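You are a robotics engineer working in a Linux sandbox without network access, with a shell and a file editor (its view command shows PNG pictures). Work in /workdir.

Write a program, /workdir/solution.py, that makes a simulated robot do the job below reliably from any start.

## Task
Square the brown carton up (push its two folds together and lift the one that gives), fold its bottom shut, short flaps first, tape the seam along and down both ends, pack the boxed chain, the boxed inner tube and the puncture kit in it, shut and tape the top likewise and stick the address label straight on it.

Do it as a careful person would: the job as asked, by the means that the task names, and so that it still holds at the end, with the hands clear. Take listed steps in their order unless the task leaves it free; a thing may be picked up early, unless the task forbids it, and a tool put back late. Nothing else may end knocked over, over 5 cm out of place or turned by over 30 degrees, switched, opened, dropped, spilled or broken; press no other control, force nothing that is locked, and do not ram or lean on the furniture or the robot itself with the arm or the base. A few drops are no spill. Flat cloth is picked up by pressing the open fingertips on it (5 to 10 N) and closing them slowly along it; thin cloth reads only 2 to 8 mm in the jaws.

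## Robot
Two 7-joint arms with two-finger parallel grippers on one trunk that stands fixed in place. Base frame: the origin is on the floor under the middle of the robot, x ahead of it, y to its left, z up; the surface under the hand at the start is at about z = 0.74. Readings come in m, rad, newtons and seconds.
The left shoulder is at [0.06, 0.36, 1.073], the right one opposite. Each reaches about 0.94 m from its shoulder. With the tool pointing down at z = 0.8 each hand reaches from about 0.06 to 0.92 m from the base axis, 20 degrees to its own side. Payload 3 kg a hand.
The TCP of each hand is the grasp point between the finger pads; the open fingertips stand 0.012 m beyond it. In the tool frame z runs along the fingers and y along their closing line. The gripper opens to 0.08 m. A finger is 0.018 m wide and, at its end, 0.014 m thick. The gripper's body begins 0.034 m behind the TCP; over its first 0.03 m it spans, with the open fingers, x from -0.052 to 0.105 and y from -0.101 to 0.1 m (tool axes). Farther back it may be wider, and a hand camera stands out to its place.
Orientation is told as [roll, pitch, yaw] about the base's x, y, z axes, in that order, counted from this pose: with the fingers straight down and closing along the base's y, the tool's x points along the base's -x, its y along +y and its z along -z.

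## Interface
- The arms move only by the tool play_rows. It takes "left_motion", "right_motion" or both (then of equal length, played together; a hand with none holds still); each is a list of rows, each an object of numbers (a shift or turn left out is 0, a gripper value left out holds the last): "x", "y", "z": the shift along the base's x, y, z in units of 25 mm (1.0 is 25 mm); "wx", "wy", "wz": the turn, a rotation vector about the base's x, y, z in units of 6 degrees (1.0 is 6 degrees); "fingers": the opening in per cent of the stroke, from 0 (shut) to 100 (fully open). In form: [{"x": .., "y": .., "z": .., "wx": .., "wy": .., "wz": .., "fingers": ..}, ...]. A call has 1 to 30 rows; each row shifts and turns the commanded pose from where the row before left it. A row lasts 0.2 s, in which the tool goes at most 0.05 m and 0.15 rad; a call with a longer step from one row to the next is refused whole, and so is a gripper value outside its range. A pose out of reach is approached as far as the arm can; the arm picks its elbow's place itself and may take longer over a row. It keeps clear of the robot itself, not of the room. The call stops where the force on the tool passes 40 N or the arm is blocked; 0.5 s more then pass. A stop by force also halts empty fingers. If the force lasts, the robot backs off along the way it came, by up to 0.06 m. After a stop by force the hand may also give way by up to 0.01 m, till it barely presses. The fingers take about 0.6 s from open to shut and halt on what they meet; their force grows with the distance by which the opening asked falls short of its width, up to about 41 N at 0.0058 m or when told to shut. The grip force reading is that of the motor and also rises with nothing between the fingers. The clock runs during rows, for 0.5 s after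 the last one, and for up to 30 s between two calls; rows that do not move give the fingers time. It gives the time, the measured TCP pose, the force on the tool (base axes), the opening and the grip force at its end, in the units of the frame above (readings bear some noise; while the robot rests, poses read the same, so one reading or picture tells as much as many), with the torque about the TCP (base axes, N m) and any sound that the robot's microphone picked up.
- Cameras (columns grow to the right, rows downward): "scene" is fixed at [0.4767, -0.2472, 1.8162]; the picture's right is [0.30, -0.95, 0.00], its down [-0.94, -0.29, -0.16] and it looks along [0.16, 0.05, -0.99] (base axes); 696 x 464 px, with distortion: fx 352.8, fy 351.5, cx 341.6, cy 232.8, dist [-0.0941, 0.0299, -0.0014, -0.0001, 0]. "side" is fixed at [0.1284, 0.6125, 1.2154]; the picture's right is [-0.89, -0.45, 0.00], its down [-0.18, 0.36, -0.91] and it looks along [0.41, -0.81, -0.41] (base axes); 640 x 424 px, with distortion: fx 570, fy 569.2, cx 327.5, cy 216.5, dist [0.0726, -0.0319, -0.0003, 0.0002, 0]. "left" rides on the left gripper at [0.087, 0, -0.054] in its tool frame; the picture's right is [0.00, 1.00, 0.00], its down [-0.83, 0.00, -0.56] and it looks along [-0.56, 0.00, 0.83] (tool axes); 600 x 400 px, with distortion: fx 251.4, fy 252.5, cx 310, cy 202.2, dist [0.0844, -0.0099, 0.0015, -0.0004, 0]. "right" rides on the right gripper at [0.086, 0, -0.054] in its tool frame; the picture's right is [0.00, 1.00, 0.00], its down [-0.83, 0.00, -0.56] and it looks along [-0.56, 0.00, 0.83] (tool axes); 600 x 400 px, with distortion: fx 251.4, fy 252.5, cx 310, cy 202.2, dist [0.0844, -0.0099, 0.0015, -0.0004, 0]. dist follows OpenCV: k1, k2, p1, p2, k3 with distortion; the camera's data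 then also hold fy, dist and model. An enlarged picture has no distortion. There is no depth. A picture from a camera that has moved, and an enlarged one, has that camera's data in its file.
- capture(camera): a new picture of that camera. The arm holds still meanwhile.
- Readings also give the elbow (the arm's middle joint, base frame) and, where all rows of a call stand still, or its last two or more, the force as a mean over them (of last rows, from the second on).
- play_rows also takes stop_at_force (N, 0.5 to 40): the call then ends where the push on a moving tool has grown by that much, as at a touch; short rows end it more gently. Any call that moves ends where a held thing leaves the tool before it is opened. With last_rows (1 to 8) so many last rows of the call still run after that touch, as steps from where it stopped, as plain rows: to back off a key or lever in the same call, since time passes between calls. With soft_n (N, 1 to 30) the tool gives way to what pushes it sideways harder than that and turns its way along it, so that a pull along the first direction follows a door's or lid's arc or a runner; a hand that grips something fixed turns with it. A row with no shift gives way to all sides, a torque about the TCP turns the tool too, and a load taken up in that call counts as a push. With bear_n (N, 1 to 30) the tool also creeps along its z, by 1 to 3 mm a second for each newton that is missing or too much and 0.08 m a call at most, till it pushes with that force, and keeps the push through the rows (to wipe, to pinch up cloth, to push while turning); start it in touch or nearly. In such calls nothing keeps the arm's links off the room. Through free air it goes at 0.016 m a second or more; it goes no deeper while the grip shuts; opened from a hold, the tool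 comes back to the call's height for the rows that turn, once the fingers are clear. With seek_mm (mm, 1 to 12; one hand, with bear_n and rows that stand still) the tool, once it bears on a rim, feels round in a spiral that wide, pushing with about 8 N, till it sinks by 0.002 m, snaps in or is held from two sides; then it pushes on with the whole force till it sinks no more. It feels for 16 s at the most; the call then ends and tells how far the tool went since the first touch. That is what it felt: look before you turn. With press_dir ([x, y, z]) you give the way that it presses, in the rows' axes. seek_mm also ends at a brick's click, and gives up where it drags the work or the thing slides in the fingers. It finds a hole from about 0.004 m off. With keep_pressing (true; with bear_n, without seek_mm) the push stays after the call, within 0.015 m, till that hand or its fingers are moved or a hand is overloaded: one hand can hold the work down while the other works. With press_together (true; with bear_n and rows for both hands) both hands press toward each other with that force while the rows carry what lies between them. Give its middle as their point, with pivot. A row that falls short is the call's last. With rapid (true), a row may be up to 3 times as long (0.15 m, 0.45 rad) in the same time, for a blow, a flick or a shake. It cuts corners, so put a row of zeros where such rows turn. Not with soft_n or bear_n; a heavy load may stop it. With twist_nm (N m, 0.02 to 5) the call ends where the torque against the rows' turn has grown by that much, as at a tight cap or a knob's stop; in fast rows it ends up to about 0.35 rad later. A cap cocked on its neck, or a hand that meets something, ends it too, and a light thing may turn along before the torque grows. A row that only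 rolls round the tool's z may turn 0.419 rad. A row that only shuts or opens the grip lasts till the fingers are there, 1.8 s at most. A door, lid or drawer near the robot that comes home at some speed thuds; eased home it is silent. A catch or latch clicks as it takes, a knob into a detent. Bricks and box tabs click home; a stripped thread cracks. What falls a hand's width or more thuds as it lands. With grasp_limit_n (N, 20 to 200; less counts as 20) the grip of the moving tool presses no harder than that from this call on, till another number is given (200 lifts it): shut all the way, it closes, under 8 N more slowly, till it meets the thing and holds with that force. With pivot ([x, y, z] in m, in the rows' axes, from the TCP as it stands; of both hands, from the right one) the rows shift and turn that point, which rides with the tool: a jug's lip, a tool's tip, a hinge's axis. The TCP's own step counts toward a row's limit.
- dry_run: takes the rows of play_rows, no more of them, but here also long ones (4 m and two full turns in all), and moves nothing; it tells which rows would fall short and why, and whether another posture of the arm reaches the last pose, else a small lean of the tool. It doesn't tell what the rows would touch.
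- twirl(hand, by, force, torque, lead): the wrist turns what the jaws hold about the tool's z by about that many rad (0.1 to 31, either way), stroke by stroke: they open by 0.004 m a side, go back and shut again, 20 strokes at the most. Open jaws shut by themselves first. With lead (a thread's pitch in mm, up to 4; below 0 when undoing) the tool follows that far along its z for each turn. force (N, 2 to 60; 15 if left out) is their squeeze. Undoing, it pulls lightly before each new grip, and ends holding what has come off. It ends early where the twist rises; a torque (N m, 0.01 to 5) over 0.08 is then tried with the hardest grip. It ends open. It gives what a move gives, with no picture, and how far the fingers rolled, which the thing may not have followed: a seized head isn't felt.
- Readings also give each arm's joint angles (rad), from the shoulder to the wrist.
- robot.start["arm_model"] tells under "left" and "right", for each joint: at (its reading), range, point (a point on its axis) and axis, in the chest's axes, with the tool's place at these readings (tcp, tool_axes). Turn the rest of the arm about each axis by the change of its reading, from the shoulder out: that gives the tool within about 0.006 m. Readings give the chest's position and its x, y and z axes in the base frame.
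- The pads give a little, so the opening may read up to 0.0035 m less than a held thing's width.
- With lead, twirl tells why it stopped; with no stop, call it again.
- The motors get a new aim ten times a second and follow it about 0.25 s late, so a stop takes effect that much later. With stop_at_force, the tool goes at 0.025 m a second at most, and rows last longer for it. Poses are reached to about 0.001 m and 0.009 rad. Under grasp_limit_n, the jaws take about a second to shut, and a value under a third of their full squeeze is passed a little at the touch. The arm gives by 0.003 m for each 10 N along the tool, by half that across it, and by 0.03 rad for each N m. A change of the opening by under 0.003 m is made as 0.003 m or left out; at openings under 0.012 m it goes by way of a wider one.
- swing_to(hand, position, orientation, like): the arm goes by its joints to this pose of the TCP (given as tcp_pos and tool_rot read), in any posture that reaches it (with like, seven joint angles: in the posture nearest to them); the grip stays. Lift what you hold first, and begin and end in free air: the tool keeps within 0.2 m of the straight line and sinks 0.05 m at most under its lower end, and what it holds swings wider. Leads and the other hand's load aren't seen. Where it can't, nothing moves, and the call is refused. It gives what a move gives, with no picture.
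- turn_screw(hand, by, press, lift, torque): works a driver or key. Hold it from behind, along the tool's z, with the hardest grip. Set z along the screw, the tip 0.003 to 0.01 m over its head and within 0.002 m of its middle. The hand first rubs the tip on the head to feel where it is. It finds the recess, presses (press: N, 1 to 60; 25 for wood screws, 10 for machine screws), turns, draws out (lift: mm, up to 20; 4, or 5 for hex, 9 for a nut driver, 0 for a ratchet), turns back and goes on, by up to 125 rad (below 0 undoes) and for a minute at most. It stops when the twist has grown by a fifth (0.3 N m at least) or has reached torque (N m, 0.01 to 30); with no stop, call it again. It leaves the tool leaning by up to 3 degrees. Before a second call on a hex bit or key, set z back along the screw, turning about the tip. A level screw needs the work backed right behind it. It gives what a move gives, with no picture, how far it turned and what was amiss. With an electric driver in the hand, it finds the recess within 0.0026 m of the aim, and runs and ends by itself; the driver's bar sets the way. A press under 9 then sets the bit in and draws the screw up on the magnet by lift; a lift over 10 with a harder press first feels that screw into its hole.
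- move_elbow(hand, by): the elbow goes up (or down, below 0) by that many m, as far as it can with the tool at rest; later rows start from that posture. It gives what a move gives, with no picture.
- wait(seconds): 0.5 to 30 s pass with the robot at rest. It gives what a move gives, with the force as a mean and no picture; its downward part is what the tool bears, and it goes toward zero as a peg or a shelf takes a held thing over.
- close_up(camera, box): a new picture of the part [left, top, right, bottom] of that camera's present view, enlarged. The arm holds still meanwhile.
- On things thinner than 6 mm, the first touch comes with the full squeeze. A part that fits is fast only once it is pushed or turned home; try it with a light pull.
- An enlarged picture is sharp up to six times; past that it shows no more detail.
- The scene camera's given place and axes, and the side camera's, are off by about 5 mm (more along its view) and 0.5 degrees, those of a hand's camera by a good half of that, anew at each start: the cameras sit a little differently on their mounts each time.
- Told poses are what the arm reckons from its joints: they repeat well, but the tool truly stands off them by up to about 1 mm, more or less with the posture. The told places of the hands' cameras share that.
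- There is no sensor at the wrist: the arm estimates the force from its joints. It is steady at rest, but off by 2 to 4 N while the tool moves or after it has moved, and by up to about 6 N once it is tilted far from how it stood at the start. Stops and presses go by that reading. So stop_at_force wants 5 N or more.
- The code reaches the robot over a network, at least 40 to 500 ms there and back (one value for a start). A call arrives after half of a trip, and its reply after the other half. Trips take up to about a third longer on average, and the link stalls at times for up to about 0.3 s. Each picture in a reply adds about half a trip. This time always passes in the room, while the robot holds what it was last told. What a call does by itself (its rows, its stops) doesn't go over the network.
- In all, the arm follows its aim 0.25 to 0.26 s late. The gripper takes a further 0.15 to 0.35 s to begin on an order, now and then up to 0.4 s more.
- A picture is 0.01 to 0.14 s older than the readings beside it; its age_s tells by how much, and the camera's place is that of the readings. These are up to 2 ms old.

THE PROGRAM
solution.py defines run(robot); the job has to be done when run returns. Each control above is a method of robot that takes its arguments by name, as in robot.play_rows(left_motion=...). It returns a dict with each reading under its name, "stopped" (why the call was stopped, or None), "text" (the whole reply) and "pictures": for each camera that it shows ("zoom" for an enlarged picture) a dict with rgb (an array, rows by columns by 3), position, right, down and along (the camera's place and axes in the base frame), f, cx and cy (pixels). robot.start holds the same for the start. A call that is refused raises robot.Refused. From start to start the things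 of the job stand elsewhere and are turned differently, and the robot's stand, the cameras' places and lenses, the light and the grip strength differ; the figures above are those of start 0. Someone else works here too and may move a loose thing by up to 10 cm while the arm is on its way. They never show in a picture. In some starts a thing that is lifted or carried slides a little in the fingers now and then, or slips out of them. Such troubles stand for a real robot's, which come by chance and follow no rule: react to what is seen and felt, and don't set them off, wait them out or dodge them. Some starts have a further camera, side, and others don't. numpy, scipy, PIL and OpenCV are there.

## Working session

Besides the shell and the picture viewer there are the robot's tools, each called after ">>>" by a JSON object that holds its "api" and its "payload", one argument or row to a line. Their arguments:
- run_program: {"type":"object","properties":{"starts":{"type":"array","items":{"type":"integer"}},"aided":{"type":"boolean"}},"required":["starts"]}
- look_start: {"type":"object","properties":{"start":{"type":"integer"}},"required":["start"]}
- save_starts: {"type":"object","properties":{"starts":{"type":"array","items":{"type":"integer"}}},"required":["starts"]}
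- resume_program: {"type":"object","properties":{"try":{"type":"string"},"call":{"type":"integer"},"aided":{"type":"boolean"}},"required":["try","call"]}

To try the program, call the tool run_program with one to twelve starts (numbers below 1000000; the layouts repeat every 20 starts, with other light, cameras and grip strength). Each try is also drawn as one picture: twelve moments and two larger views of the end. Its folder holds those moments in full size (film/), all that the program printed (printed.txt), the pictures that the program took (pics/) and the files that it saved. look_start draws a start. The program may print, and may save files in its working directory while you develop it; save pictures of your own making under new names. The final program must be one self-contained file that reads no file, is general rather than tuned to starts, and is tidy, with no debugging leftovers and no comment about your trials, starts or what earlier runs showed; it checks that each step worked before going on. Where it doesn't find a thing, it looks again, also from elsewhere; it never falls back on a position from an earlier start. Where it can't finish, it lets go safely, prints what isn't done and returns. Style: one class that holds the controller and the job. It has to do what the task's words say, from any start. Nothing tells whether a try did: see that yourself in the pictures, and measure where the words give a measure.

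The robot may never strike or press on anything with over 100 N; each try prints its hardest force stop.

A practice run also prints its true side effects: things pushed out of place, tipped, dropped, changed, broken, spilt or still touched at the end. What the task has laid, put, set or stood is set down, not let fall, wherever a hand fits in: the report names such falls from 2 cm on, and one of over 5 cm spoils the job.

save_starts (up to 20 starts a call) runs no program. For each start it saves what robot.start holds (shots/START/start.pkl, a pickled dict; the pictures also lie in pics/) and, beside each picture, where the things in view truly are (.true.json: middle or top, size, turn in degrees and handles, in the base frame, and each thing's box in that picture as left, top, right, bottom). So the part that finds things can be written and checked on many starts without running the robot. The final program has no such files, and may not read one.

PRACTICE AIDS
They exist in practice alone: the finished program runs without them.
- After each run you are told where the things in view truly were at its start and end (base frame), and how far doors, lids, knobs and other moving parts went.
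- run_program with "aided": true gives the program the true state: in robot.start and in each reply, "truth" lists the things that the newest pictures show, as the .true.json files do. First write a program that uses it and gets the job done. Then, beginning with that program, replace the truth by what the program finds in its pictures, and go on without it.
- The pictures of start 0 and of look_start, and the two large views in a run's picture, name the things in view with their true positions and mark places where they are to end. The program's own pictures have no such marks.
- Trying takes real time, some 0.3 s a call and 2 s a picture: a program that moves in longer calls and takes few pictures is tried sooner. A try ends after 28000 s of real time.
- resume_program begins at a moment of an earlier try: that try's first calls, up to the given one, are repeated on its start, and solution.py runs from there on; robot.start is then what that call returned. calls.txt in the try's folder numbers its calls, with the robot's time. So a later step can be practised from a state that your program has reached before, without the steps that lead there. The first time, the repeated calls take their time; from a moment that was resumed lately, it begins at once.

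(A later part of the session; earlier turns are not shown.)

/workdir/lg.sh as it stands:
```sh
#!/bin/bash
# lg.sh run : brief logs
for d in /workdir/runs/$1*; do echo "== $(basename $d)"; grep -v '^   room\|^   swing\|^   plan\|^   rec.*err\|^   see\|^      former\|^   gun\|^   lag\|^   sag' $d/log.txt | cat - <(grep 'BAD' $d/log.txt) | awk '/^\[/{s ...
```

>>> {"api": "run_program", "payload": {
  "starts": [0,1,2,4,6,9,11,12],
  "aided": true
}}

```text
start 0: the program ran to its end; ended at 661 s after 257 calls; force stops 0; side effects: none; picture: runs/059_start0/film.png
truly, at the start (base frame, m): brown carton middle [0.511, -0.184, 0.742], turned -100.0 degrees; boxed chain middle [0.505, 0.109, 0.757], turned -4.0 degrees; brown carton inside top [0.472, -0.177, 0.819], turned -100.0 degrees; boxed inner tube middle [0.51, 0.189, 0.766], turned -4.0 degrees; puncture kit middle [0.499, 0.03, 0.756], turned -4.0 degrees; address label middle [0.719, -0.411, 0.815], turned -76.0 degrees; brown carton back bottom flap middle [0.402, -0.316, 0.751], turned to 0.0 degrees (shut 90.0, open 0.0); brown carton right bottom flap middle [0.399, -0.352, 0.744], turned to -0.0 degrees (shut 90.0, open 0.0); brown carton back wall middle [0.484, -0.331, 0.751], turned to 178.0 degrees (shut 90.0, open 0.0); folded orange t-shirt middle [0.76, 0.207, 0.771], turned -89.0 degrees; brown carton back top flap middle [0.567, -0.346, 0.751], turned to 0.0 degrees (shut 90.0, open 0.0); folded orange t-shirt middle [0.768, 0.212, 0.75], turned -91.0 degrees; order tray middle [0.505, 0.109, 0.747], turned -94.0 degrees; brown carton front bottom flap middle [0.429, -0.169, 0.742], turned to 0.0 degrees (shut 90.0, open 0.0); brown carton left bottom flap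 middle [0.439, -0.135, 0.749], turned to 0.0 degrees (shut 90.0, open 0.0); brown carton left wall middle [0.517, -0.149, 0.749], turned to 2.0 degrees (shut 90.0, open 0.0)
truly, at the end (base frame, m): brown carton middle [0.543, -0.064, 0.861], turned -168.0 degrees; boxed chain middle [0.505, 0.109, 0.757], turned -4.0 degrees; brown carton inside top [0.559, -0.139, 0.901], turned -168.0 degrees; boxed inner tube middle [0.51, 0.189, 0.766], turned -4.0 degrees; puncture kit middle [0.499, 0.03, 0.756], turned -4.0 degrees; address label middle [0.719, -0.411, 0.815], turned -76.0 degrees; red tape gun middle [0.46, -0.594, 0.769], turned -88.0 degrees; order tray middle [0.505, 0.109, 0.747], turned -94.0 degrees
truly, parts that move: brown carton back bottom flap turns from 90 (shut) to 0 (open) degrees: 0 at the start, -1.9 to 90.4 on the way, 90.3 at the end; brown carton right bottom flap turns from 90 (shut) to 0 (open) degrees: -0 at the start, -0 to 152 on the way, 91.6 at the end; brown carton back wall turns from 90 (shut) to 0 (open) degrees: 178 at the start, 45 to 178 on the way, 92.6 at the end; brown carton back top flap turns from 90 (shut) to 0 (open) degrees: 0 at the start, 0 to 1.7 on the way, 1 at the end; brown carton front bottom flap turns from 90 (shut) to 0 (open) degrees: 0 at the start, 0 to 90.3 on the way, 90.3 at the end; brown carton left bottom flap turns from 90 (shut) to 0 (open) degrees: 0 at the start, 0 to 150.6 on the way, 90.7 at the end; brown carton left wall turns from 90 (shut) to 0 (open) degrees: 2 at the start, 2 to 135 on the way, 87.4 at the end; brown carton front top flap turns from 90 (shut) to 0 (open) degrees: 0 at the start, -0.3 to 1.1 on the way, 0.4 at the end
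Stopped, since the tape does not cover the seam and both ends. Not done: tape the bottom; turn it onto its end; turn it upright; open the top; pack the puncture kit; pack the boxed inner tube; pack the boxed chain; fold the short top flaps; fold the long top flaps; tape the top; put the label on; press the label down.

start 1: the program ran to its end; ended at 689 s after 260 calls; force stops 1, the hardest at 47 N; side effects: none; picture: runs/059_start1/film.png
truly, at the start (base frame, m): brown carton middle [0.696, -0.069, 0.742], turned -117.0 degrees; boxed chain middle [0.638, 0.223, 0.757], turned -4.0 degrees; brown carton inside top [0.661, -0.051, 0.818], turned -117.0 degrees; boxed inner tube middle [0.644, 0.302, 0.766], turned -4.0 degrees; puncture kit middle [0.632, 0.143, 0.756], turned -4.0 degrees; address label middle [0.829, -0.339, 0.815], turned -96.0 degrees; order tray middle [0.638, 0.223, 0.747], turned -94.0 degrees; brown carton back bottom flap middle [0.552, -0.164, 0.751], turned to 0.0 degrees (shut 90.0, open 0.0); brown carton right bottom flap middle [0.54, -0.197, 0.744], turned to -0.0 degrees (shut 90.0, open 0.0); brown carton back wall middle [0.627, -0.202, 0.751], turned to 178.0 degrees (shut 90.0, open 0.0); brown carton right wall middle [0.61, -0.234, 0.744], turned to 2.0 degrees (shut 90.0, open 0.0); brown carton left bottom flap middle [0.641, -0.001, 0.748], turned to 0.0 degrees (shut 90.0, open 0.0); brown carton back top flap middle [0.701, -0.241, 0.751], turned to 0.0 degrees (shut 90.0, open 0.0); brown carton right top flap middle [0.681, -0.27, 0.744], turned to -0.0 degrees (shut 90.0, open 0.0); brown carton front bottom flap middle [0.621, -0.031, 0.742], turned to 0.0 degrees (shut 90.0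, open 0.0); brown carton left wall middle [0.712, -0.038, 0.748], turned to 2.0 degrees (shut 90.0, open 0.0)
truly, at the end (base frame, m): brown carton middle [0.651, 0.017, 0.861], turned 178.0 degrees; boxed chain middle [0.638, 0.223, 0.757], turned -4.0 degrees; brown carton inside top [0.648, -0.06, 0.901], turned 178.0 degrees; boxed inner tube middle [0.644, 0.302, 0.766], turned -4.0 degrees; puncture kit middle [0.632, 0.143, 0.756], turned -4.0 degrees; address label middle [0.829, -0.339, 0.815], turned -96.0 degrees; red tape gun middle [0.619, -0.499, 0.769], turned -106.0 degrees
truly, parts that move: brown carton back bottom flap turns from 90 (shut) to 0 (open) degrees: 0 at the start, -1.9 to 90.4 on the way, 90.3 at the end; brown carton right bottom flap turns from 90 (shut) to 0 (open) degrees: -0 at the start, -0 to 150 on the way, 90.4 at the end; brown carton back wall turns from 90 (shut) to 0 (open) degrees: 178 at the start, 45 to 178 on the way, 92.6 at the end; brown carton right wall turns from 90 (shut) to 0 (open) degrees: 2 at the start, 2 to 135 on the way, 87.4 at the end; brown carton left bottom flap turns from 90 (shut) to 0 (open) degrees: 0 at the start, 0 to 150.7 on the way, 90.8 at the end; brown carton back top flap turns from 90 (shut) to 0 (open) degrees: 0 at the start, 0 to 1.9 on the way, 1 at the end; brown carton right top flap turns from 90 (shut) to 0 (open) degrees: -0 at the start, -0 to -0 on the way, 0 at the end; brown carton front bottom flap turns from 90 (shut) to 0 (open) degrees: 0 at the start, 0 to 90.4 on the way, 90.3 at the end
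Stopped, since the tape does not cover the seam and both ends. Not done: tape the bottom; turn it onto its end; turn it upright; open the top; pack the puncture kit; pack the boxed inner tube; pack the boxed chain; fold the short top flaps; fold the long top flaps; tape the top; put the label on; press the label down.

start 2: the program ran to its end; ended at 656 s after 242 calls; force stops 0; side effects: none; picture: runs/059_start2/film.png
truly, at the start (base frame, m): brown carton middle [0.521, -0.076, 0.742], turned -94.0 degrees; boxed chain middle [0.548, 0.21, 0.757], turned 1.0 degrees; brown carton inside top [0.482, -0.073, 0.818], turned -94.0 degrees; boxed inner tube middle [0.546, 0.29, 0.766], turned 1.0 degrees; puncture kit middle [0.55, 0.13, 0.756], turned 1.0 degrees; address label middle [0.744, -0.35, 0.815], turned -66.0 degrees; order tray middle [0.548, 0.21, 0.747], turned -89.0 degrees; brown carton back wall middle [0.511, -0.225, 0.751], turned to 178.0 degrees (shut 90.0, open 0.0); brown carton back bottom flap middle [0.427, -0.219, 0.751], turned to 0.0 degrees (shut 90.0, open 0.0); brown carton right wall middle [0.508, -0.26, 0.744], turned to 2.0 degrees (shut 90.0, open 0.0); brown carton right bottom flap middle [0.428, -0.254, 0.744], turned to -0.0 degrees (shut 90.0, open 0.0); folded orange t-shirt middle [0.81, 0.307, 0.771], turned -89.0 degrees; brown carton back top flap middle [0.594, -0.231, 0.751], turned to 0.0 degrees (shut 90.0, open 0.0); brown carton right top flap middle [0.588, -0.266, 0.744], turned to -0.0 degrees (shut 90.0, open 0.0); folded orange t-shirt middle [0.818, 0.312, 0.75], turned -91.0 degrees; brown carton front bottom flap middle [0.438, -0.07, 0.742], turned to 0.0 degrees (shut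 90.0, open 0.0)
truly, at the end (base frame, m): brown carton middle [0.629, 0.014, 0.861], turned 176.0 degrees; boxed chain middle [0.548, 0.21, 0.757], turned 1.0 degrees; brown carton inside top [0.623, -0.062, 0.901], turned 176.0 degrees; boxed inner tube middle [0.546, 0.29, 0.766], turned 1.0 degrees; puncture kit middle [0.55, 0.13, 0.756], turned 1.0 degrees; address label middle [0.744, -0.35, 0.815], turned -66.0 degrees; red tape gun middle [0.541, -0.535, 0.769], turned -71.0 degrees; order tray middle [0.548, 0.21, 0.747], turned -89.0 degrees
truly, parts that move: brown carton back wall turns from 90 (shut) to 0 (open) degrees: 178 at the start, 45 to 178 on the way, 92.5 at the end; brown carton back bottom flap turns from 90 (shut) to 0 (open) degrees: 0 at the start, -1.9 to 90.3 on the way, 90.3 at the end; brown carton right wall turns from 90 (shut) to 0 (open) degrees: 2 at the start, 2 to 135 on the way, 87.5 at the end; brown carton right bottom flap turns from 90 (shut) to 0 (open) degrees: -0 at the start, -0 to 149.5 on the way, 90.2 at the end; brown carton back top flap turns from 90 (shut) to 0 (open) degrees: 0 at the start, 0 to 1.6 on the way, 1 at the end; brown carton right top flap turns from 90 (shut) to 0 (open) degrees: -0 at the start, -0 to -0 on the way, -0 at the end; brown carton front bottom flap turns from 90 (shut) to 0 (open) degrees: 0 at the start, 0 to 90.2 on the way, 90.2 at the end; brown carton left top flap turns from 90 (shut) to 0 (open) degrees: 0 at the start, 0 to 0 on the way, 0 at the end
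Stopped, since the tape does not cover the seam and both ends. Not done: tape the bottom; turn it onto its end; turn it upright; open the top; pack the puncture kit; pack the boxed inner tube; pack the boxed chain; fold the short top flaps; fold the long top flaps; tape the top; put the label on; press the label down.

start 4: the program ran to its end; ended at 683 s after 247 calls; force stops 0; side effects: none; picture: runs/059_start4/film.png
truly, at the start (base frame, m): brown carton middle [0.554, -0.121, 0.742], turned -102.0 degrees; boxed chain middle [0.528, 0.162, 0.757], turned -2.0 degrees; brown carton inside top [0.515, -0.113, 0.819], turned -102.0 degrees; boxed inner tube middle [0.53, 0.242, 0.766], turned -2.0 degrees; puncture kit middle [0.525, 0.082, 0.756], turned -2.0 degrees; address label middle [0.757, -0.345, 0.815], turned -91.0 degrees; order tray middle [0.528, 0.162, 0.747], turned -92.0 degrees; brown carton back top flap middle [0.603, -0.285, 0.751], turned to 0.0 degrees (shut 90.0, open 0.0); brown carton back wall middle [0.522, -0.267, 0.751], turned to 178.0 degrees (shut 90.0, open 0.0); label feeder middle [0.783, -0.346, 0.777], turned -91.0 degrees; brown carton back bottom flap middle [0.44, -0.249, 0.751], turned to 0.0 degrees (shut 90.0, open 0.0); brown carton right bottom flap middle [0.436, -0.284, 0.744], turned to 0.0 degrees (shut 90.0, open 0.0); brown carton front top flap middle [0.636, -0.139, 0.742], turned to 0.0 degrees (shut 90.0, open 0.0); folded orange t-shirt middle [0.81, 0.257, 0.771], turned -89.0 degrees; brown carton left top flap middle [0.639, -0.104, 0.749], turned to 0.0 degrees (shut 90.0, open 0.0); folded orange t-shirt middle [0.818, 0.262, 0.75], turned -91.0 degrees
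truly, at the end (base frame, m): brown carton middle [0.603, 0.019, 0.861], turned -170.0 degrees; boxed chain middle [0.528, 0.162, 0.757], turned -2.0 degrees; brown carton inside top [0.616, -0.057, 0.901], turned -170.0 degrees; boxed inner tube middle [0.53, 0.242, 0.766], turned -2.0 degrees; puncture kit middle [0.525, 0.082, 0.756], turned -2.0 degrees; address label middle [0.757, -0.345, 0.815], turned -91.0 degrees; red tape gun middle [0.557, -0.543, 0.769], turned -85.0 degrees; order tray middle [0.528, 0.162, 0.747], turned -92.0 degrees
truly, parts that move: brown carton back top flap turns from 90 (shut) to 0 (open) degrees: 0 at the start, -0.1 to 1.5 on the way, 1.2 at the end; brown carton back wall turns from 90 (shut) to 0 (open) degrees: 178 at the start, 45 to 178 on the way, 92.6 at the end; brown carton back bottom flap turns from 90 (shut) to 0 (open) degrees: 0 at the start, -1.9 to 90.4 on the way, 90.3 at the end; brown carton right bottom flap turns from 90 (shut) to 0 (open) degrees: 0 at the start, 0 to 150.1 on the way, 90.7 at the end; brown carton front top flap turns from 90 (shut) to 0 (open) degrees: 0 at the start, -1.3 to 2.6 on the way, -1.1 at the end; brown carton left top flap turns from 90 (shut) to 0 (open) degrees: 0 at the start, 0 to 0 on the way, 0 at the end; brown carton left wall turns from 90 (shut) to 0 (open) degrees: 2 at the start, 2 to 135 on the way, 87.4 at the end; brown carton right top flap turns from 90 (shut) to 0 (open) degrees: -0 at the start, -0 to -0 on the way, -0 at the end
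Stopped, since the tape does not cover the seam and both ends. Not done: tape the bottom; turn it onto its end; turn it upright; open the top; pack the puncture kit; pack the boxed inner tube; pack the boxed chain; fold the short top flaps; fold the long top flaps; tape the top; put the label on; press the label down.

start 6: the program ran to its end; ended at 691 s after 259 calls; force stops 0; side effects: none; picture: runs/059_start6/film.png
truly, at the start (base frame, m): brown carton middle [0.645, -0.108, 0.742], turned -98.0 degrees; boxed chain middle [0.648, 0.16, 0.757], turned -4.0 degrees; brown carton inside top [0.606, -0.103, 0.818], turned -98.0 degrees; boxed inner tube middle [0.653, 0.24, 0.766], turned -4.0 degrees; puncture kit middle [0.642, 0.081, 0.756], turned -4.0 degrees; address label middle [0.838, -0.339, 0.815], turned -96.0 degrees; order tray middle [0.648, 0.16, 0.747], turned -94.0 degrees; brown carton back bottom flap middle [0.541, -0.245, 0.751], turned to 0.0 degrees (shut 90.0, open 0.0); brown carton right bottom flap middle [0.54, -0.28, 0.744], turned to -0.0 degrees (shut 90.0, open 0.0); brown carton back wall middle [0.624, -0.257, 0.751], turned to 178.0 degrees (shut 90.0, open 0.0); brown carton right wall middle [0.619, -0.292, 0.744], turned to 2.0 degrees (shut 90.0, open 0.0); brown carton front bottom flap middle [0.562, -0.096, 0.742], turned to 0.0 degrees (shut 90.0, open 0.0); brown carton left bottom flap middle [0.571, -0.062, 0.748], turned to 0.0 degrees (shut 90.0, open 0.0); brown carton back top flap middle [0.707, -0.268, 0.751], turned to 0.0 degrees (shut 90.0, open 0.0); brown carton right top flap middle [0.698, -0.302, 0.744], turned to -0.0 degrees (shut 90.0, open 0.0); brown carton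 left wall middle [0.65, -0.073, 0.748], turned to 2.0 degrees (shut 90.0, open 0.0)
truly, at the end (base frame, m): brown carton middle [0.634, -0.042, 0.861], turned 180.0 degrees; boxed chain middle [0.648, 0.16, 0.757], turned -4.0 degrees; brown carton inside top [0.634, -0.119, 0.901], turned 180.0 degrees; boxed inner tube middle [0.653, 0.24, 0.766], turned -4.0 degrees; puncture kit middle [0.642, 0.081, 0.756], turned -4.0 degrees; address label middle [0.838, -0.339, 0.815], turned -96.0 degrees; red tape gun middle [0.646, -0.546, 0.769], turned -87.0 degrees
truly, parts that move: brown carton back bottom flap turns from 90 (shut) to 0 (open) degrees: 0 at the start, -1.9 to 90.3 on the way, 90.3 at the end; brown carton right bottom flap turns from 90 (shut) to 0 (open) degrees: -0 at the start, -0 to 149.1 on the way, 90.1 at the end; brown carton back wall turns from 90 (shut) to 0 (open) degrees: 178 at the start, 45 to 178 on the way, 91.8 at the end; brown carton right wall turns from 90 (shut) to 0 (open) degrees: 2 at the start, 2 to 135 on the way, 88.2 at the end; brown carton front bottom flap turns from 90 (shut) to 0 (open) degrees: 0 at the start, 0 to 90.3 on the way, 90.3 at the end; brown carton left bottom flap turns from 90 (shut) to 0 (open) degrees: 0 at the start, 0 to 147 on the way, 90 at the end; brown carton back top flap turns from 90 (shut) to 0 (open) degrees: 0 at the start, 0 to 1.7 on the way, 1.3 at the end; brown carton right top flap turns from 90 (shut) to 0 (open) degrees: -0 at the start, -0 to -0 on the way, 0 at the end
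Stopped, since the tape does not cover the seam and both ends. Not done: tape the bottom; turn it onto its end; turn it upright; open the top; pack the puncture kit; pack the boxed inner tube; pack the boxed chain; fold the short top flaps; fold the long top flaps; tape the top; put the label on; press the label down.

start 9: the program ran to its end; ended at 890 s after 369 calls; force stops 1, the hardest at 43 N; side effects: parcel front top is still touched; picture: runs/059_start9/film.png
truly, at the start (base frame, m): brown carton middle [0.471, -0.064, 0.742], turned -90.0 degrees; boxed chain middle [0.463, 0.204, 0.757], turned 2.0 degrees; brown carton inside top [0.431, -0.064, 0.818], turned -90.0 degrees; boxed inner tube middle [0.461, 0.284, 0.766], turned 2.0 degrees; puncture kit middle [0.466, 0.124, 0.756], turned 2.0 degrees; address label middle [0.669, -0.331, 0.815], turned -116.0 degrees; folded orange t-shirt middle [0.71, 0.307, 0.771], turned -89.0 degrees; label feeder middle [0.693, -0.343, 0.777], turned -116.0 degrees; folded orange t-shirt middle [0.718, 0.312, 0.75], turned -91.0 degrees; brown carton back top flap middle [0.554, -0.214, 0.751], turned to 0.0 degrees (shut 90.0, open 0.0); brown carton right top flap middle [0.55, -0.249, 0.744], turned to -0.0 degrees (shut 90.0, open 0.0); order tray middle [0.463, 0.204, 0.747], turned -88.0 degrees; brown carton back wall middle [0.47, -0.214, 0.751], turned to 178.0 degrees (shut 90.0, open 0.0); brown carton right wall middle [0.47, -0.249, 0.744], turned to 2.0 degrees (shut 90.0, open 0.0); brown carton back bottom flap middle [0.386, -0.213, 0.751], turned to 0.0 degrees (shut 90.0, open 0.0); brown carton right bottom flap middle [0.39, -0.248, 0.744], turned to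 -0.0 degrees (shut 90.0, open 0.0)
truly, at the end (base frame, m): brown carton middle [0.674, -0.061, 0.787], turned -17.0 degrees; boxed chain middle [0.656, -0.136, 0.801], turned -108.0 degrees; brown carton inside top [0.652, -0.135, 0.748], turned -17.0 degrees; boxed inner tube middle [0.657, -0.135, 0.766], turned -108.0 degrees; puncture kit middle [0.589, -0.115, 0.759], turned 72.0 degrees; address label middle [0.669, -0.331, 0.815], turned -116.0 degrees; brown carton front top flap middle [0.663, -0.098, 0.833], turned to 90.3 degrees (shut 90.0, open 0.0); brown carton left top flap middle [0.584, -0.113, 0.829], turned to 90.0 degrees (shut 90.0, open 0.0); brown carton back top flap middle [0.645, -0.173, 0.833], turned to 90.2 degrees (shut 90.0, open 0.0); brown carton right top flap middle [0.724, -0.158, 0.829], turned to 90.0 degrees (shut 90.0, open 0.0); brown carton front bottom flap middle [0.663, -0.098, 0.742], turned to 90.0 degrees (shut 90.0, open 0.0); brown carton left wall middle [0.547, -0.103, 0.787], turned to 88.3 degrees (shut 90.0, open 0.0); brown carton left bottom flap middle [0.584, -0.113, 0.745], turned to 89.7 degrees (shut 90.0, open 0.0); brown carton back bottom flap middle [0.645, -0.173, 0.742], turned to 90.0 degrees (shut 90.0, open 0.0); brown carton back wall middle [0.634, -0.21, 0.787], turned to 91.7 degrees (shut 90.0, open 0.0); brown carton right bottom flap middle [0.724, -0.158, 0.745], turned to 89.7 degrees (shut 90.0, open 0.0)
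truly, parts that move: brown carton back top flap turns from 90 (shut) to 0 (open) degrees: 0 at the start, -131.7 to 90.3 on the way, 90.2 at the end; brown carton right top flap turns from 90 (shut) to 0 (open) degrees: -0 at the start, -0.4 to 132.9 on the way, 90 at the end; brown carton back wall turns from 90 (shut) to 0 (open) degrees: 178 at the start, 45 to 178 on the way, 91.7 at the end; brown carton right wall turns from 90 (shut) to 0 (open) degrees: 2 at the start, 2 to 135 on the way, 88.3 at the end; brown carton back bottom flap turns from 90 (shut) to 0 (open) degrees: 0 at the start, -1.9 to 90.3 on the way, 90 at the end; brown carton right bottom flap turns from 90 (shut) to 0 (open) degrees: -0 at the start, -0 to 150.9 on the way, 89.7 at the end; brown carton left top flap turns from 90 (shut) to 0 (open) degrees: 0 at the start, -0.1 to 128.2 on the way, 90 at the end; brown carton front top flap turns from 90 (shut) to 0 (open) degrees: 0 at the start, -130.8 to 90.3 on the way, 90.3 at the end
Stopped, since stopped in row 20 (right hand): the held thing left the tool; the commanded pose is now the measured one. Not done: tape the top; put the label on; press the label down.

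start 11: the program ran to its end; ended at 1051 s after 445 calls; force stops 0; side effects: none; picture: runs/059_start11/film.png
truly, at the start (base frame, m): brown carton middle [0.583, -0.038, 0.742], turned -109.0 degrees; boxed chain middle [0.551, 0.284, 0.757], turned 5.0 degrees; brown carton inside top [0.545, -0.025, 0.818], turned -109.0 degrees; boxed inner tube middle [0.544, 0.363, 0.766], turned 5.0 degrees; puncture kit middle [0.558, 0.204, 0.756], turned 5.0 degrees; address label middle [0.775, -0.292, 0.815], turned -81.0 degrees; brown carton back top flap middle [0.614, -0.207, 0.751], turned to 0.0 degrees (shut 90.0, open 0.0); order tray middle [0.551, 0.284, 0.747], turned -85.0 degrees; brown carton right top flap middle [0.599, -0.239, 0.744], turned to -0.0 degrees (shut 90.0, open 0.0); label feeder middle [0.8, -0.288, 0.777], turned -81.0 degrees; brown carton back wall middle [0.535, -0.18, 0.751], turned to 178.0 degrees (shut 90.0, open 0.0); brown carton right wall middle [0.524, -0.214, 0.744], turned to 2.0 degrees (shut 90.0, open 0.0); brown carton front top flap middle [0.662, -0.065, 0.742], turned to 0.0 degrees (shut 90.0, open 0.0); brown carton left top flap middle [0.67, -0.03, 0.748], turned to 0.0 degrees (shut 90.0, open 0.0); folded orange t-shirt middle [0.809, 0.357, 0.771], turned -89.0 degrees; brown carton back bottom flap middle [0.455, -0.153, 0.751], turned to 0.0 degrees (shut 90.0, open 0.0)
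truly, at the end (base frame, m): brown carton middle [0.61, -0.06, 0.787], turned 0.0 degrees; boxed chain middle [0.611, -0.136, 0.801], turned -91.0 degrees; brown carton inside top [0.609, -0.137, 0.748], turned 0.0 degrees; boxed inner tube middle [0.61, -0.136, 0.766], turned -92.0 degrees; puncture kit middle [0.54, -0.138, 0.759], turned -92.0 degrees; address label middle [0.775, -0.292, 0.815], turned -81.0 degrees; red tape gun middle [0.531, -0.488, 0.769], turned -90.0 degrees; order tray middle [0.551, 0.284, 0.747], turned -85.0 degrees
truly, parts that move: brown carton back top flap turns from 90 (shut) to 0 (open) degrees: 0 at the start, -131.2 to 90.4 on the way, 90.3 at the end; brown carton right top flap turns from 90 (shut) to 0 (open) degrees: -0 at the start, -0.4 to 130.7 on the way, 90 at the end; brown carton back wall turns from 90 (shut) to 0 (open) degrees: 178 at the start, 45 to 178 on the way, 91.3 at the end; brown carton right wall turns from 90 (shut) to 0 (open) degrees: 2 at the start, 2 to 135 on the way, 88.7 at the end; brown carton front top flap turns from 90 (shut) to 0 (open) degrees: 0 at the start, -131.1 to 90.3 on the way, 90.3 at the end; brown carton left top flap turns from 90 (shut) to 0 (open) degrees: 0 at the start, -0.1 to 133 on the way, 90 at the end; brown carton back bottom flap turns from 90 (shut) to 0 (open) degrees: 0 at the start, -2 to 90.3 on the way, 90 at the end; brown carton left wall turns from 90 (shut) to 0 (open) degrees: 2 at the start, 2 to 135 on the way, 88.7 at the end
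Stopped, since the tape does not cover the seam and both ends. Not done: tape the top; put the label on; press the label down.

start 12: the program ran to its end; ended at 1206 s after 502 calls; force stops 1, the hardest at 44 N; side effects: none; picture: runs/059_start12/film.png
truly, at the start (base frame, m): brown carton middle [0.471, -0.118, 0.742], turned -86.0 degrees; boxed chain middle [0.448, 0.166, 0.757], turned -8.0 degrees; brown carton inside top [0.431, -0.121, 0.818], turned -86.0 degrees; boxed inner tube middle [0.459, 0.245, 0.766], turned -8.0 degrees; puncture kit middle [0.437, 0.087, 0.756], turned -8.0 degrees; address label middle [0.669, -0.346, 0.815], turned -93.0 degrees; brown carton back wall middle [0.48, -0.268, 0.751], turned to 178.0 degrees (shut 90.0, open 0.0); brown carton right wall middle [0.482, -0.303, 0.744], turned to 2.0 degrees (shut 90.0, open 0.0); brown carton back bottom flap middle [0.396, -0.273, 0.751], turned to 0.0 degrees (shut 90.0, open 0.0); brown carton right bottom flap middle [0.402, -0.308, 0.744], turned to -0.0 degrees (shut 90.0, open 0.0); brown carton back top flap middle [0.564, -0.262, 0.751], turned to 0.0 degrees (shut 90.0, open 0.0); brown carton right top flap middle [0.562, -0.298, 0.744], turned to -0.0 degrees (shut 90.0, open 0.0); folded orange t-shirt middle [0.71, 0.257, 0.771], turned -89.0 degrees; folded orange t-shirt middle [0.718, 0.262, 0.75], turned -91.0 degrees; order tray middle [0.448, 0.166, 0.747], turned -98.0 degrees; brown carton front bottom flap middle [0.387, -0.123, 0.742], turned to 0.0 degrees (shut 90.0, open 0.0)
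truly, at the end (base frame, m): brown carton middle [0.665, -0.076, 0.787], turned -21.0 degrees; boxed chain middle [0.638, -0.147, 0.801], turned -112.0 degrees; brown carton inside top [0.638, -0.148, 0.748], turned -21.0 degrees; boxed inner tube middle [0.644, -0.149, 0.766], turned -111.0 degrees; puncture kit middle [0.571, -0.124, 0.759], turned 68.0 degrees; address label middle [0.669, -0.346, 0.815], turned -93.0 degrees; red tape gun middle [0.417, -0.572, 0.769], turned -98.0 degrees; order tray middle [0.448, 0.166, 0.747], turned -98.0 degrees
truly, parts that move: brown carton back wall turns from 90 (shut) to 0 (open) degrees: 178 at the start, 45 to 178 on the way, 91.3 at the end; brown carton right wall turns from 90 (shut) to 0 (open) degrees: 2 at the start, 2 to 135 on the way, 88.7 at the end; brown carton back bottom flap turns from 90 (shut) to 0 (open) degrees: 0 at the start, -1.9 to 90.3 on the way, 90 at the end; brown carton right bottom flap turns from 90 (shut) to 0 (open) degrees: -0 at the start, -0 to 149.8 on the way, 89.7 at the end; brown carton back top flap turns from 90 (shut) to 0 (open) degrees: 0 at the start, -132 to 90.4 on the way, 90.3 at the end; brown carton right top flap turns from 90 (shut) to 0 (open) degrees: -0 at the start, -0.4 to 137.4 on the way, 90 at the end; brown carton front bottom flap turns from 90 (shut) to 0 (open) degrees: 0 at the start, 0 to 90.3 on the way, 90 at the end; brown carton left top flap turns from 90 (shut) to 0 (open) degrees: 0 at the start, -0.4 to 128.6 on the way, 90 at the end
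Stopped, since the tape does not cover the seam and both ends. Not done: tape the top; put the label on; press the label down.
```

```bash
cd /workdir && ./lg.sh 059 | head -150
```

```text
== 059_start0
[5] SLIDE 116 tape gun [-31.7 17.2 -1.4 22. ] -> [-76.9 15.4 -0. 22.4] yaw 18.0 tilt 92
[5] SLIDE 118 tape gun [-76.9 15.4 -0. 22.4] -> [-65. 17. 39.9 22. ] yaw -88.0 tilt 35
[5] SLIDE 119 tape gun [-65. 17. 39.9 22. ] -> [-77.4 17.2 8.1 22. ] yaw -88.0 tilt 8
[5] tape False seam 0.61 [0.01 0.01 0.02 0.51 0.54 0.5 ]
[5] FAIL the tape does not cover the seam and both ends ['f:1682', 'tape:1398']
[5] SLIDE 176 tape gun [-30.4 16.6 -2.3 22. ] -> [-78.7 14.3 -0.2 22.4] yaw 20.0 tilt 94
[5] SLIDE 178 tape gun [-78.7 14.3 -0.2 22.4] -> [-70.8 17.3 34.5 22. ] yaw -88.0 tilt 31
[5] SLIDE 179 tape gun [-70.8 17.3 34.5 22. ] -> [-79.6 17.2 7.2 22. ] yaw -88.0 tilt 9
[5] tape False seam 0.63 [0.01 0.01 0.02 0.55 0.52 0.51]
[5] FAIL the tape does not cover the seam and both ends ['f:1682', 'tape:1398']
[5] SLIDE 236 tape gun [-30.9 16.8 -1.7 22. ] -> [-63.6 12.7 -1.4 23.1] yaw 16.0 tilt 92
[5] SLIDE 238 tape gun [-63.6 12.7 -1.4 23.1] -> [-52.4 16.6 35.9 22. ] yaw -88.0 tilt 37
[5] SLIDE 239 tape gun [-52.4 16.6 35.9 22. ] -> [-64.6 16.8 8.2 22. ] yaw -88.0 tilt 9
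[5] tape False seam 0.61 [0.26 0.04 0. 0.56 0.53 0.52]
[5] FAIL the tape does not cover the seam and both ends ['f:1682', 'tape:1398']
[5] END call 257 t660 real 871
[5] see[44] lying r0.018 (0.497,-0.264,-10.5) [ 0 0 0 0 -9] q0.28 dguess [ 5 14 0] | err [ 1.7 9.7 -0.5] true [nan nan nan nan -2.] BAD 9s
[5] see[44] lying r0.13 (0.497,-0.264,-10.5) [ 0 0 0 0 -9] q0.28 dguess [ 5 14 0] | err [ 1.7 9.7 -0.5] true [nan nan nan nan -2.] BAD 12s
[5] see[86] inverted r0.018 (0.566,-0.138,11.0) [92 92 36 50 0] q0.29 dguess [ 4 -4 0] | err [2.9 1.2 0. ] true [92. 91. 52. 52. -3.] BAD 10s
== 059_start1
[5] text 142 travel: right row 5: the arm is stretched; short by 0.011 m and 0.017 rad)
[5] text 143 travel: right row 1: the arm is stretched; short by 0.01 m and 0.017 rad)
[5] text 144 travel: right row 1: the arm is stretched; short by 0.01 m and 0.017 rad)
[5] text 145 travel: right row 1: the arm is stretched; short by 0.008 m and 0.017 rad)
[5] text 146 travel: right row 1: the arm is stretched; short by 0.009 m and 0.0 rad)
[5] text 147 travel: right row 1: the arm is stretched; short by 0.008 m and 0.0 rad)
[5] tape False seam 0.62 [0.01 0.02 0.01 0.73 0.75 0.69]
[5] FAIL the tape does not cover the seam and both ends ['f:1682', 'tape:1398']
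[5] text 150 step: right row 1: the arm is stretched; short by 0.007 m and 0.0 rad)
[5] text 151 step: right row 1: the arm is stretched; short by 0.009 m and 0.0 rad)
[5] stop call 188 tape: stopped in row 3 (right hand): the force on the tool passed its limit at 47 N (the readings are from after the stop); the commande
[5] FAIL stopped in row 3 (right hand): the force on the tool passed its limit at 47 N (the reading ['f:1682', 'tape:1392', 'move:570']
[5] text 249 travel: right row 5: the arm is stretched; short by 0.005 m and 0.0 rad)
[5] text 250 travel: right row 1: the arm is stretched; short by 0.005 m and 0.0 rad)
[5] text 251 travel: right row 1: the arm is stretched; short by 0.004 m and 0.0 rad)
[5] text 252 travel: right row 1: the arm is stretched; short by 0.004 m and 0.0 rad)
[5] text 253 travel: right row 1: the arm is stretched; short by 0.004 m and 0.0 rad)
[5] text 254 travel: right row 1: the arm is stretched; short by 0.005 m and 0.0 rad)
[5] tape False seam 0.59 [0.01 0.02 0.01 0.72 0.73 0.74]
[5] FAIL the tape does not cover the seam and both ends ['f:1682', 'tape:1398']
[5] text 257 step: right row 2: the arm is stretched; short by 0.009 m and 0.0 rad)
[5] text 258 step: right row 1: the arm is stretched; short by 0.008 m and 0.0 rad)
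[5] END call 260 t689 real 865
[5] see[96] inverted r0.018 (0.650,-0.061,-3.4) [92 92 49 36 -3] q0.34 dguess [1 0 1] | err [0. 2.2 0.6] true [90. 91. 52. 51. -3.] BAD 4s
== 059_start11
[5] tape True seam 0.72 [0.7 0.68 0.61 0.73 0.72 0.79]
[13] ~moved boxed chain [0.61, -0.124, 0.802] y-91.0 -> [0.612, -0.139, 0.801] y-90.0 t0 call 259
[13] ~moved boxed inner tube [0.609, -0.124, 0.766] y-91.0 -> [0.611, -0.139, 0.766] y-91.0 t0 call 259
[13] ~moved puncture kit [0.539, -0.124, 0.759] y-91.0 -> [0.541, -0.139, 0.759] y-90.0 t0 call 259
[14] SLIDE 298 tape gun [-30.6 17.3 -1.8 21.8] -> [-57.4 12.9 0.2 23.1] yaw 10.0 tilt 93
[14] tape False seam 0.67 [0.07 0.02 0.04 0.71 0.66 0.7 ]
[14] FAIL the tape does not cover the seam and both ends ['f:1682', 'tape:1398']
[14] rec[334] tape gun (0.531,-0.503,-89.5) q0.59
[14] SLIDE 363 tape gun [-31. 17.8 -2.5 21.8] -> [-55.5 17.5 5.4 22. ] yaw -89.0 tilt 9
[14] tape False seam 0.67 [0.03 0.03 0.09 0.66 0.69 0.65]
[14] FAIL the tape does not cover the seam and both ends ['f:1682', 'tape:1398']
[14] rec[396] tape gun (0.531,-0.499,-89.3) q0.62
[14] tape False seam 0.66 [0.06 0.02 0.05 0.67 0.66 0.68]
[14] FAIL the tape does not cover the seam and both ends ['f:1682', 'tape:1398']
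[14] END call 445 t1051 real 1399
[14] see[100] inverted r0.018 (0.612,-0.010,-4.0) [92 92 34 52 0] q0.32 dguess [-1 0 0] | err [-1.7 0. 0. ] true [90. 91. 52. 52. -3.] BAD 5s
== 059_start12
[5] stop call 127 tape: stopped in row 3 (right hand): the force on the tool passed its limit at 44 N (the readings are from after the stop); the commande
[5] FAIL stopped in row 3 (right hand): the force on the tool passed its limit at 44 N (the reading ['f:1682', 'tape:1392', 'move:570']
[5] tape True seam 0.66 [0.67 0.58 0.69 0.43 0.41 0.45]
[9] stop call 273 pack: stopped in row 5 (right hand): the force on the tool changed by as much as was asked; the commanded pose now lies on the row's lin
[13] ~moved boxed chain [0.61, -0.128, 0.801] y-116.0 -> [0.605, -0.144, 0.801] y-115.0 t0 call 332
[13] ~moved boxed inner tube [0.616, -0.13, 0.766] y-115.0 -> [0.61, -0.146, 0.766] y-115.0 t0 call 332
[13] ~moved puncture kit [0.546, -0.098, 0.759] y64.0 -> [0.54, -0.114, 0.759] y65.0 t0 call 332
[14] ~moved boxed chain [0.612, -0.142, 0.801] y-115.0 -> [0.631, -0.146, 0.801] y-112.0 t0 call 367
[14] ~moved boxed inner tube [0.617, -0.144, 0.766] y-114.0 -> [0.637, -0.148, 0.766] y-112.0 t0 call 367
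[14] ~moved puncture kit [0.546, -0.115, 0.759] y65.0 -> [0.565, -0.121, 0.759] y67.0 t0 call 367
[14] tape False seam 0.67 [0.05 0.03 0.01 0.69 0.71 0.62]
[14] FAIL the tape does not cover the seam and both ends ['f:1682', 'tape:1398']
[14] tape False seam 0.65 [0.01 0.06 0.01 0.77 0.67 0.66]
[14] FAIL the tape does not cover the seam and both ends ['f:1682', 'tape:1398']
[14] tape False seam 0.64 [0.03 0.01 0.15 0.67 0.61 0.68]
[14] FAIL the tape does not cover the seam and both ends ['f:1682', 'tape:1398']
[14] END call 502 t1206 real 1503
[14] see[144] inverted r0.018 (0.660,-0.086,3.9) [90 90 90 90 0] q0.19 dguess [ 5 10 10] | err [-35.9 -3.2 -1.1] true [90. 90. 90. 90. -2.] BAD 5s
[14] see[385] upright r0.018 (0.630,-0.144,-20.4) [90 90 90 90 0] q0.23 dguess [21 -1 5] | err [-10. 4.5 0.6] true [90. 90. 90. 90. -1.] BAD 1s
== 059_start2
[5] tape False seam 0.71 [0.02 0.02 0.02 0.75 0.7 0.73]
[5] FAIL the tape does not cover the seam and both ends ['f:1682', 'tape:1398']
[5] tape False seam 0.72 [0.03 0.01 0.03 0.77 0.76 0.73]
[5] FAIL the tape does not cover the seam and both ends ['f:1682', 'tape:1398']
[5] tape False seam 0.70 [0.02 0.03 0.04 0.71 0.71 0.71]
[5] FAIL the tape does not cover the seam and both ends ['f:1682', 'tape:1398']
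[5] END call 242 t656 real 832
[5] see[33] lying r0.018 (0.515,-0.161,-4.7) [ 0 0 0 0 -9] q0.29 dguess [-2 13 0] | err [ 0.9 8.2 -0.7] true [nan nan nan nan -2.] BAD 4s
[5] see[33] lying r0.13 (0.515,-0.161,-4.7) [ 0 0 0 0 -9] q0.29 dguess [-2 13 0] | err [ 0.9 8.2 -0.7] true [nan nan nan nan -2.] BAD 3s
== 059_start4
[5] tape False seam 0.70 [0.01 0.01 0.02 0.72 0.68 0.68]
[5] FAIL the tape does not cover the seam and both ends ['f:1682', 'tape:1398']
[5] tape False seam 0.69 [0.01 0.02 0.01 0.7 0.69 0.67]
[5] FAIL the tape does not cover the seam and both ends ['f:1682', 'tape:1398']
[5] tape False seam 0.70 [0.67 0.08 0.02 0.62 0.58 0.6 ]
[5] FAIL the tape does not cover the seam and both ends ['f:1682', 'tape:1398']
[5] END call 247 t683 real 852
== 059_start6
[5] tape False seam 0.64 [0.01 0.01 0.02 0.74 0.73 0.67]
[5] FAIL the tape does not cover the seam and both ends ['f:1682', 'tape:1398']
[5] tape False seam 0.60 [0.01 0.02 0.01 0.74 0.72 0.74]
[5] FAIL the tape does not cover the seam and both ends ['f:1682', 'tape:1398']
[5] tape False seam 0.67 [0.03 0. 0.02 0.71 0.72 0.73]
[5] FAIL the tape does not cover the seam and both ends ['f:1682', 'tape:1398']
[5] END call 259 t691 real 855
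[5] see[94] inverted r0.018 (0.634,-0.119,-2.0) [92 92 36 52 0] q0.36 dguess [ 1 1 -1] | err [-0.2 0.2 -1. ] true [90. 89. 52. 52. -1.] BAD 4s
== 059_start9
[5] tape True seam 0.67 [0.74 0.74 0.76 0.73 0.72 0.78]
[10] stop call 219 travel: stopped in row 5 (left hand): the held thing left the tool; the commanded pose is now the measured one
[10] SLIDE 219 boxed inner tube [-6. -0.4 20.3 44.1] -> [-53.1 -6.9 178.1 36.9] yaw -1.0 tilt 0
[10] FAIL stopped in row 5 (left hand): the held thing left the tool; the commanded pose is now the ['f:1682', 'pack:1461', 'travel:629', 'move:570']
[10] SLIDE 220 boxed inner tube [-53.1 -6.9 178.1 36.9] -> [-59.4 -6.6 203.6 9.6] yaw -1.0 tilt 0
[10] SLIDE 221 boxed inner tube [-59.4 -6.6 203.6 9.6] -> [-18.5 -6.7 48.3 0. ] yaw -1.0 tilt 0
[10] SLIDE 222 boxed inner tube [-18.5 -6.7 48.3 0. ] -> [-14.6 -6.7 33.9 0. ] yaw -1.0 tilt 0
[14] ~moved boxed chain [0.604, -0.13, 0.801] y-116.0 -> [0.63, -0.134, 0.801] y-112.0 t0 call 313
[14] ~moved boxed inner tube [0.605, -0.128, 0.766] y-116.0 -> [0.631, -0.133, 0.766] y-112.0 t0 call 313
[14] ~moved puncture kit [0.541, -0.099, 0.759] y64.0 -> [0.565, -0.109, 0.759] y68.0 t0 call 313
[14] tape False seam 0.65 [0.03 0. 0.05 0.77 0.73 0.71]
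[14] FAIL the tape does not cover the seam and both ends ['f:1682', 'tape:1398']
[14] ~moved boxed chain [0.633, -0.135, 0.801] y-111.0 -> [0.655, -0.136, 0.801] y-108.0 t0 call 367
[14] ~moved boxed inner tube [0.635, -0.133, 0.766] y-111.0 -> [0.656, -0.134, 0.766] y-108.0 t0 call 367
[14] ~moved puncture kit [0.568, -0.11, 0.759] y69.0 -> [0.588, -0.115, 0.759] y72.0 t0 call 367
[14] stop call 368 tape: stopped in row 2 (right hand): the force on the tool passed its limit at 43 N (the readings are from after the stop); the commande
[14] FAIL stopped in row 2 (right hand): the force on the tool passed its limit at 43 N (the reading ['f:1682', 'tape:1392', 'move:570']
[14] stop call 369 travel: stopped in row 20 (right hand): the held thing left the tool; the commanded pose is now the measured one
[14] text 369 travel: heard: snap, thud
[14] END call 369 t890 real 1121
[14] see[331] upright r0.018 (0.612,-0.127,-21.6) [90 90 90 90 2] q0.21 dguess [16 0 5] | err [-16.7 6.6 -0.6] true [90. 90. 90. 90. -2.] BAD 1s
```

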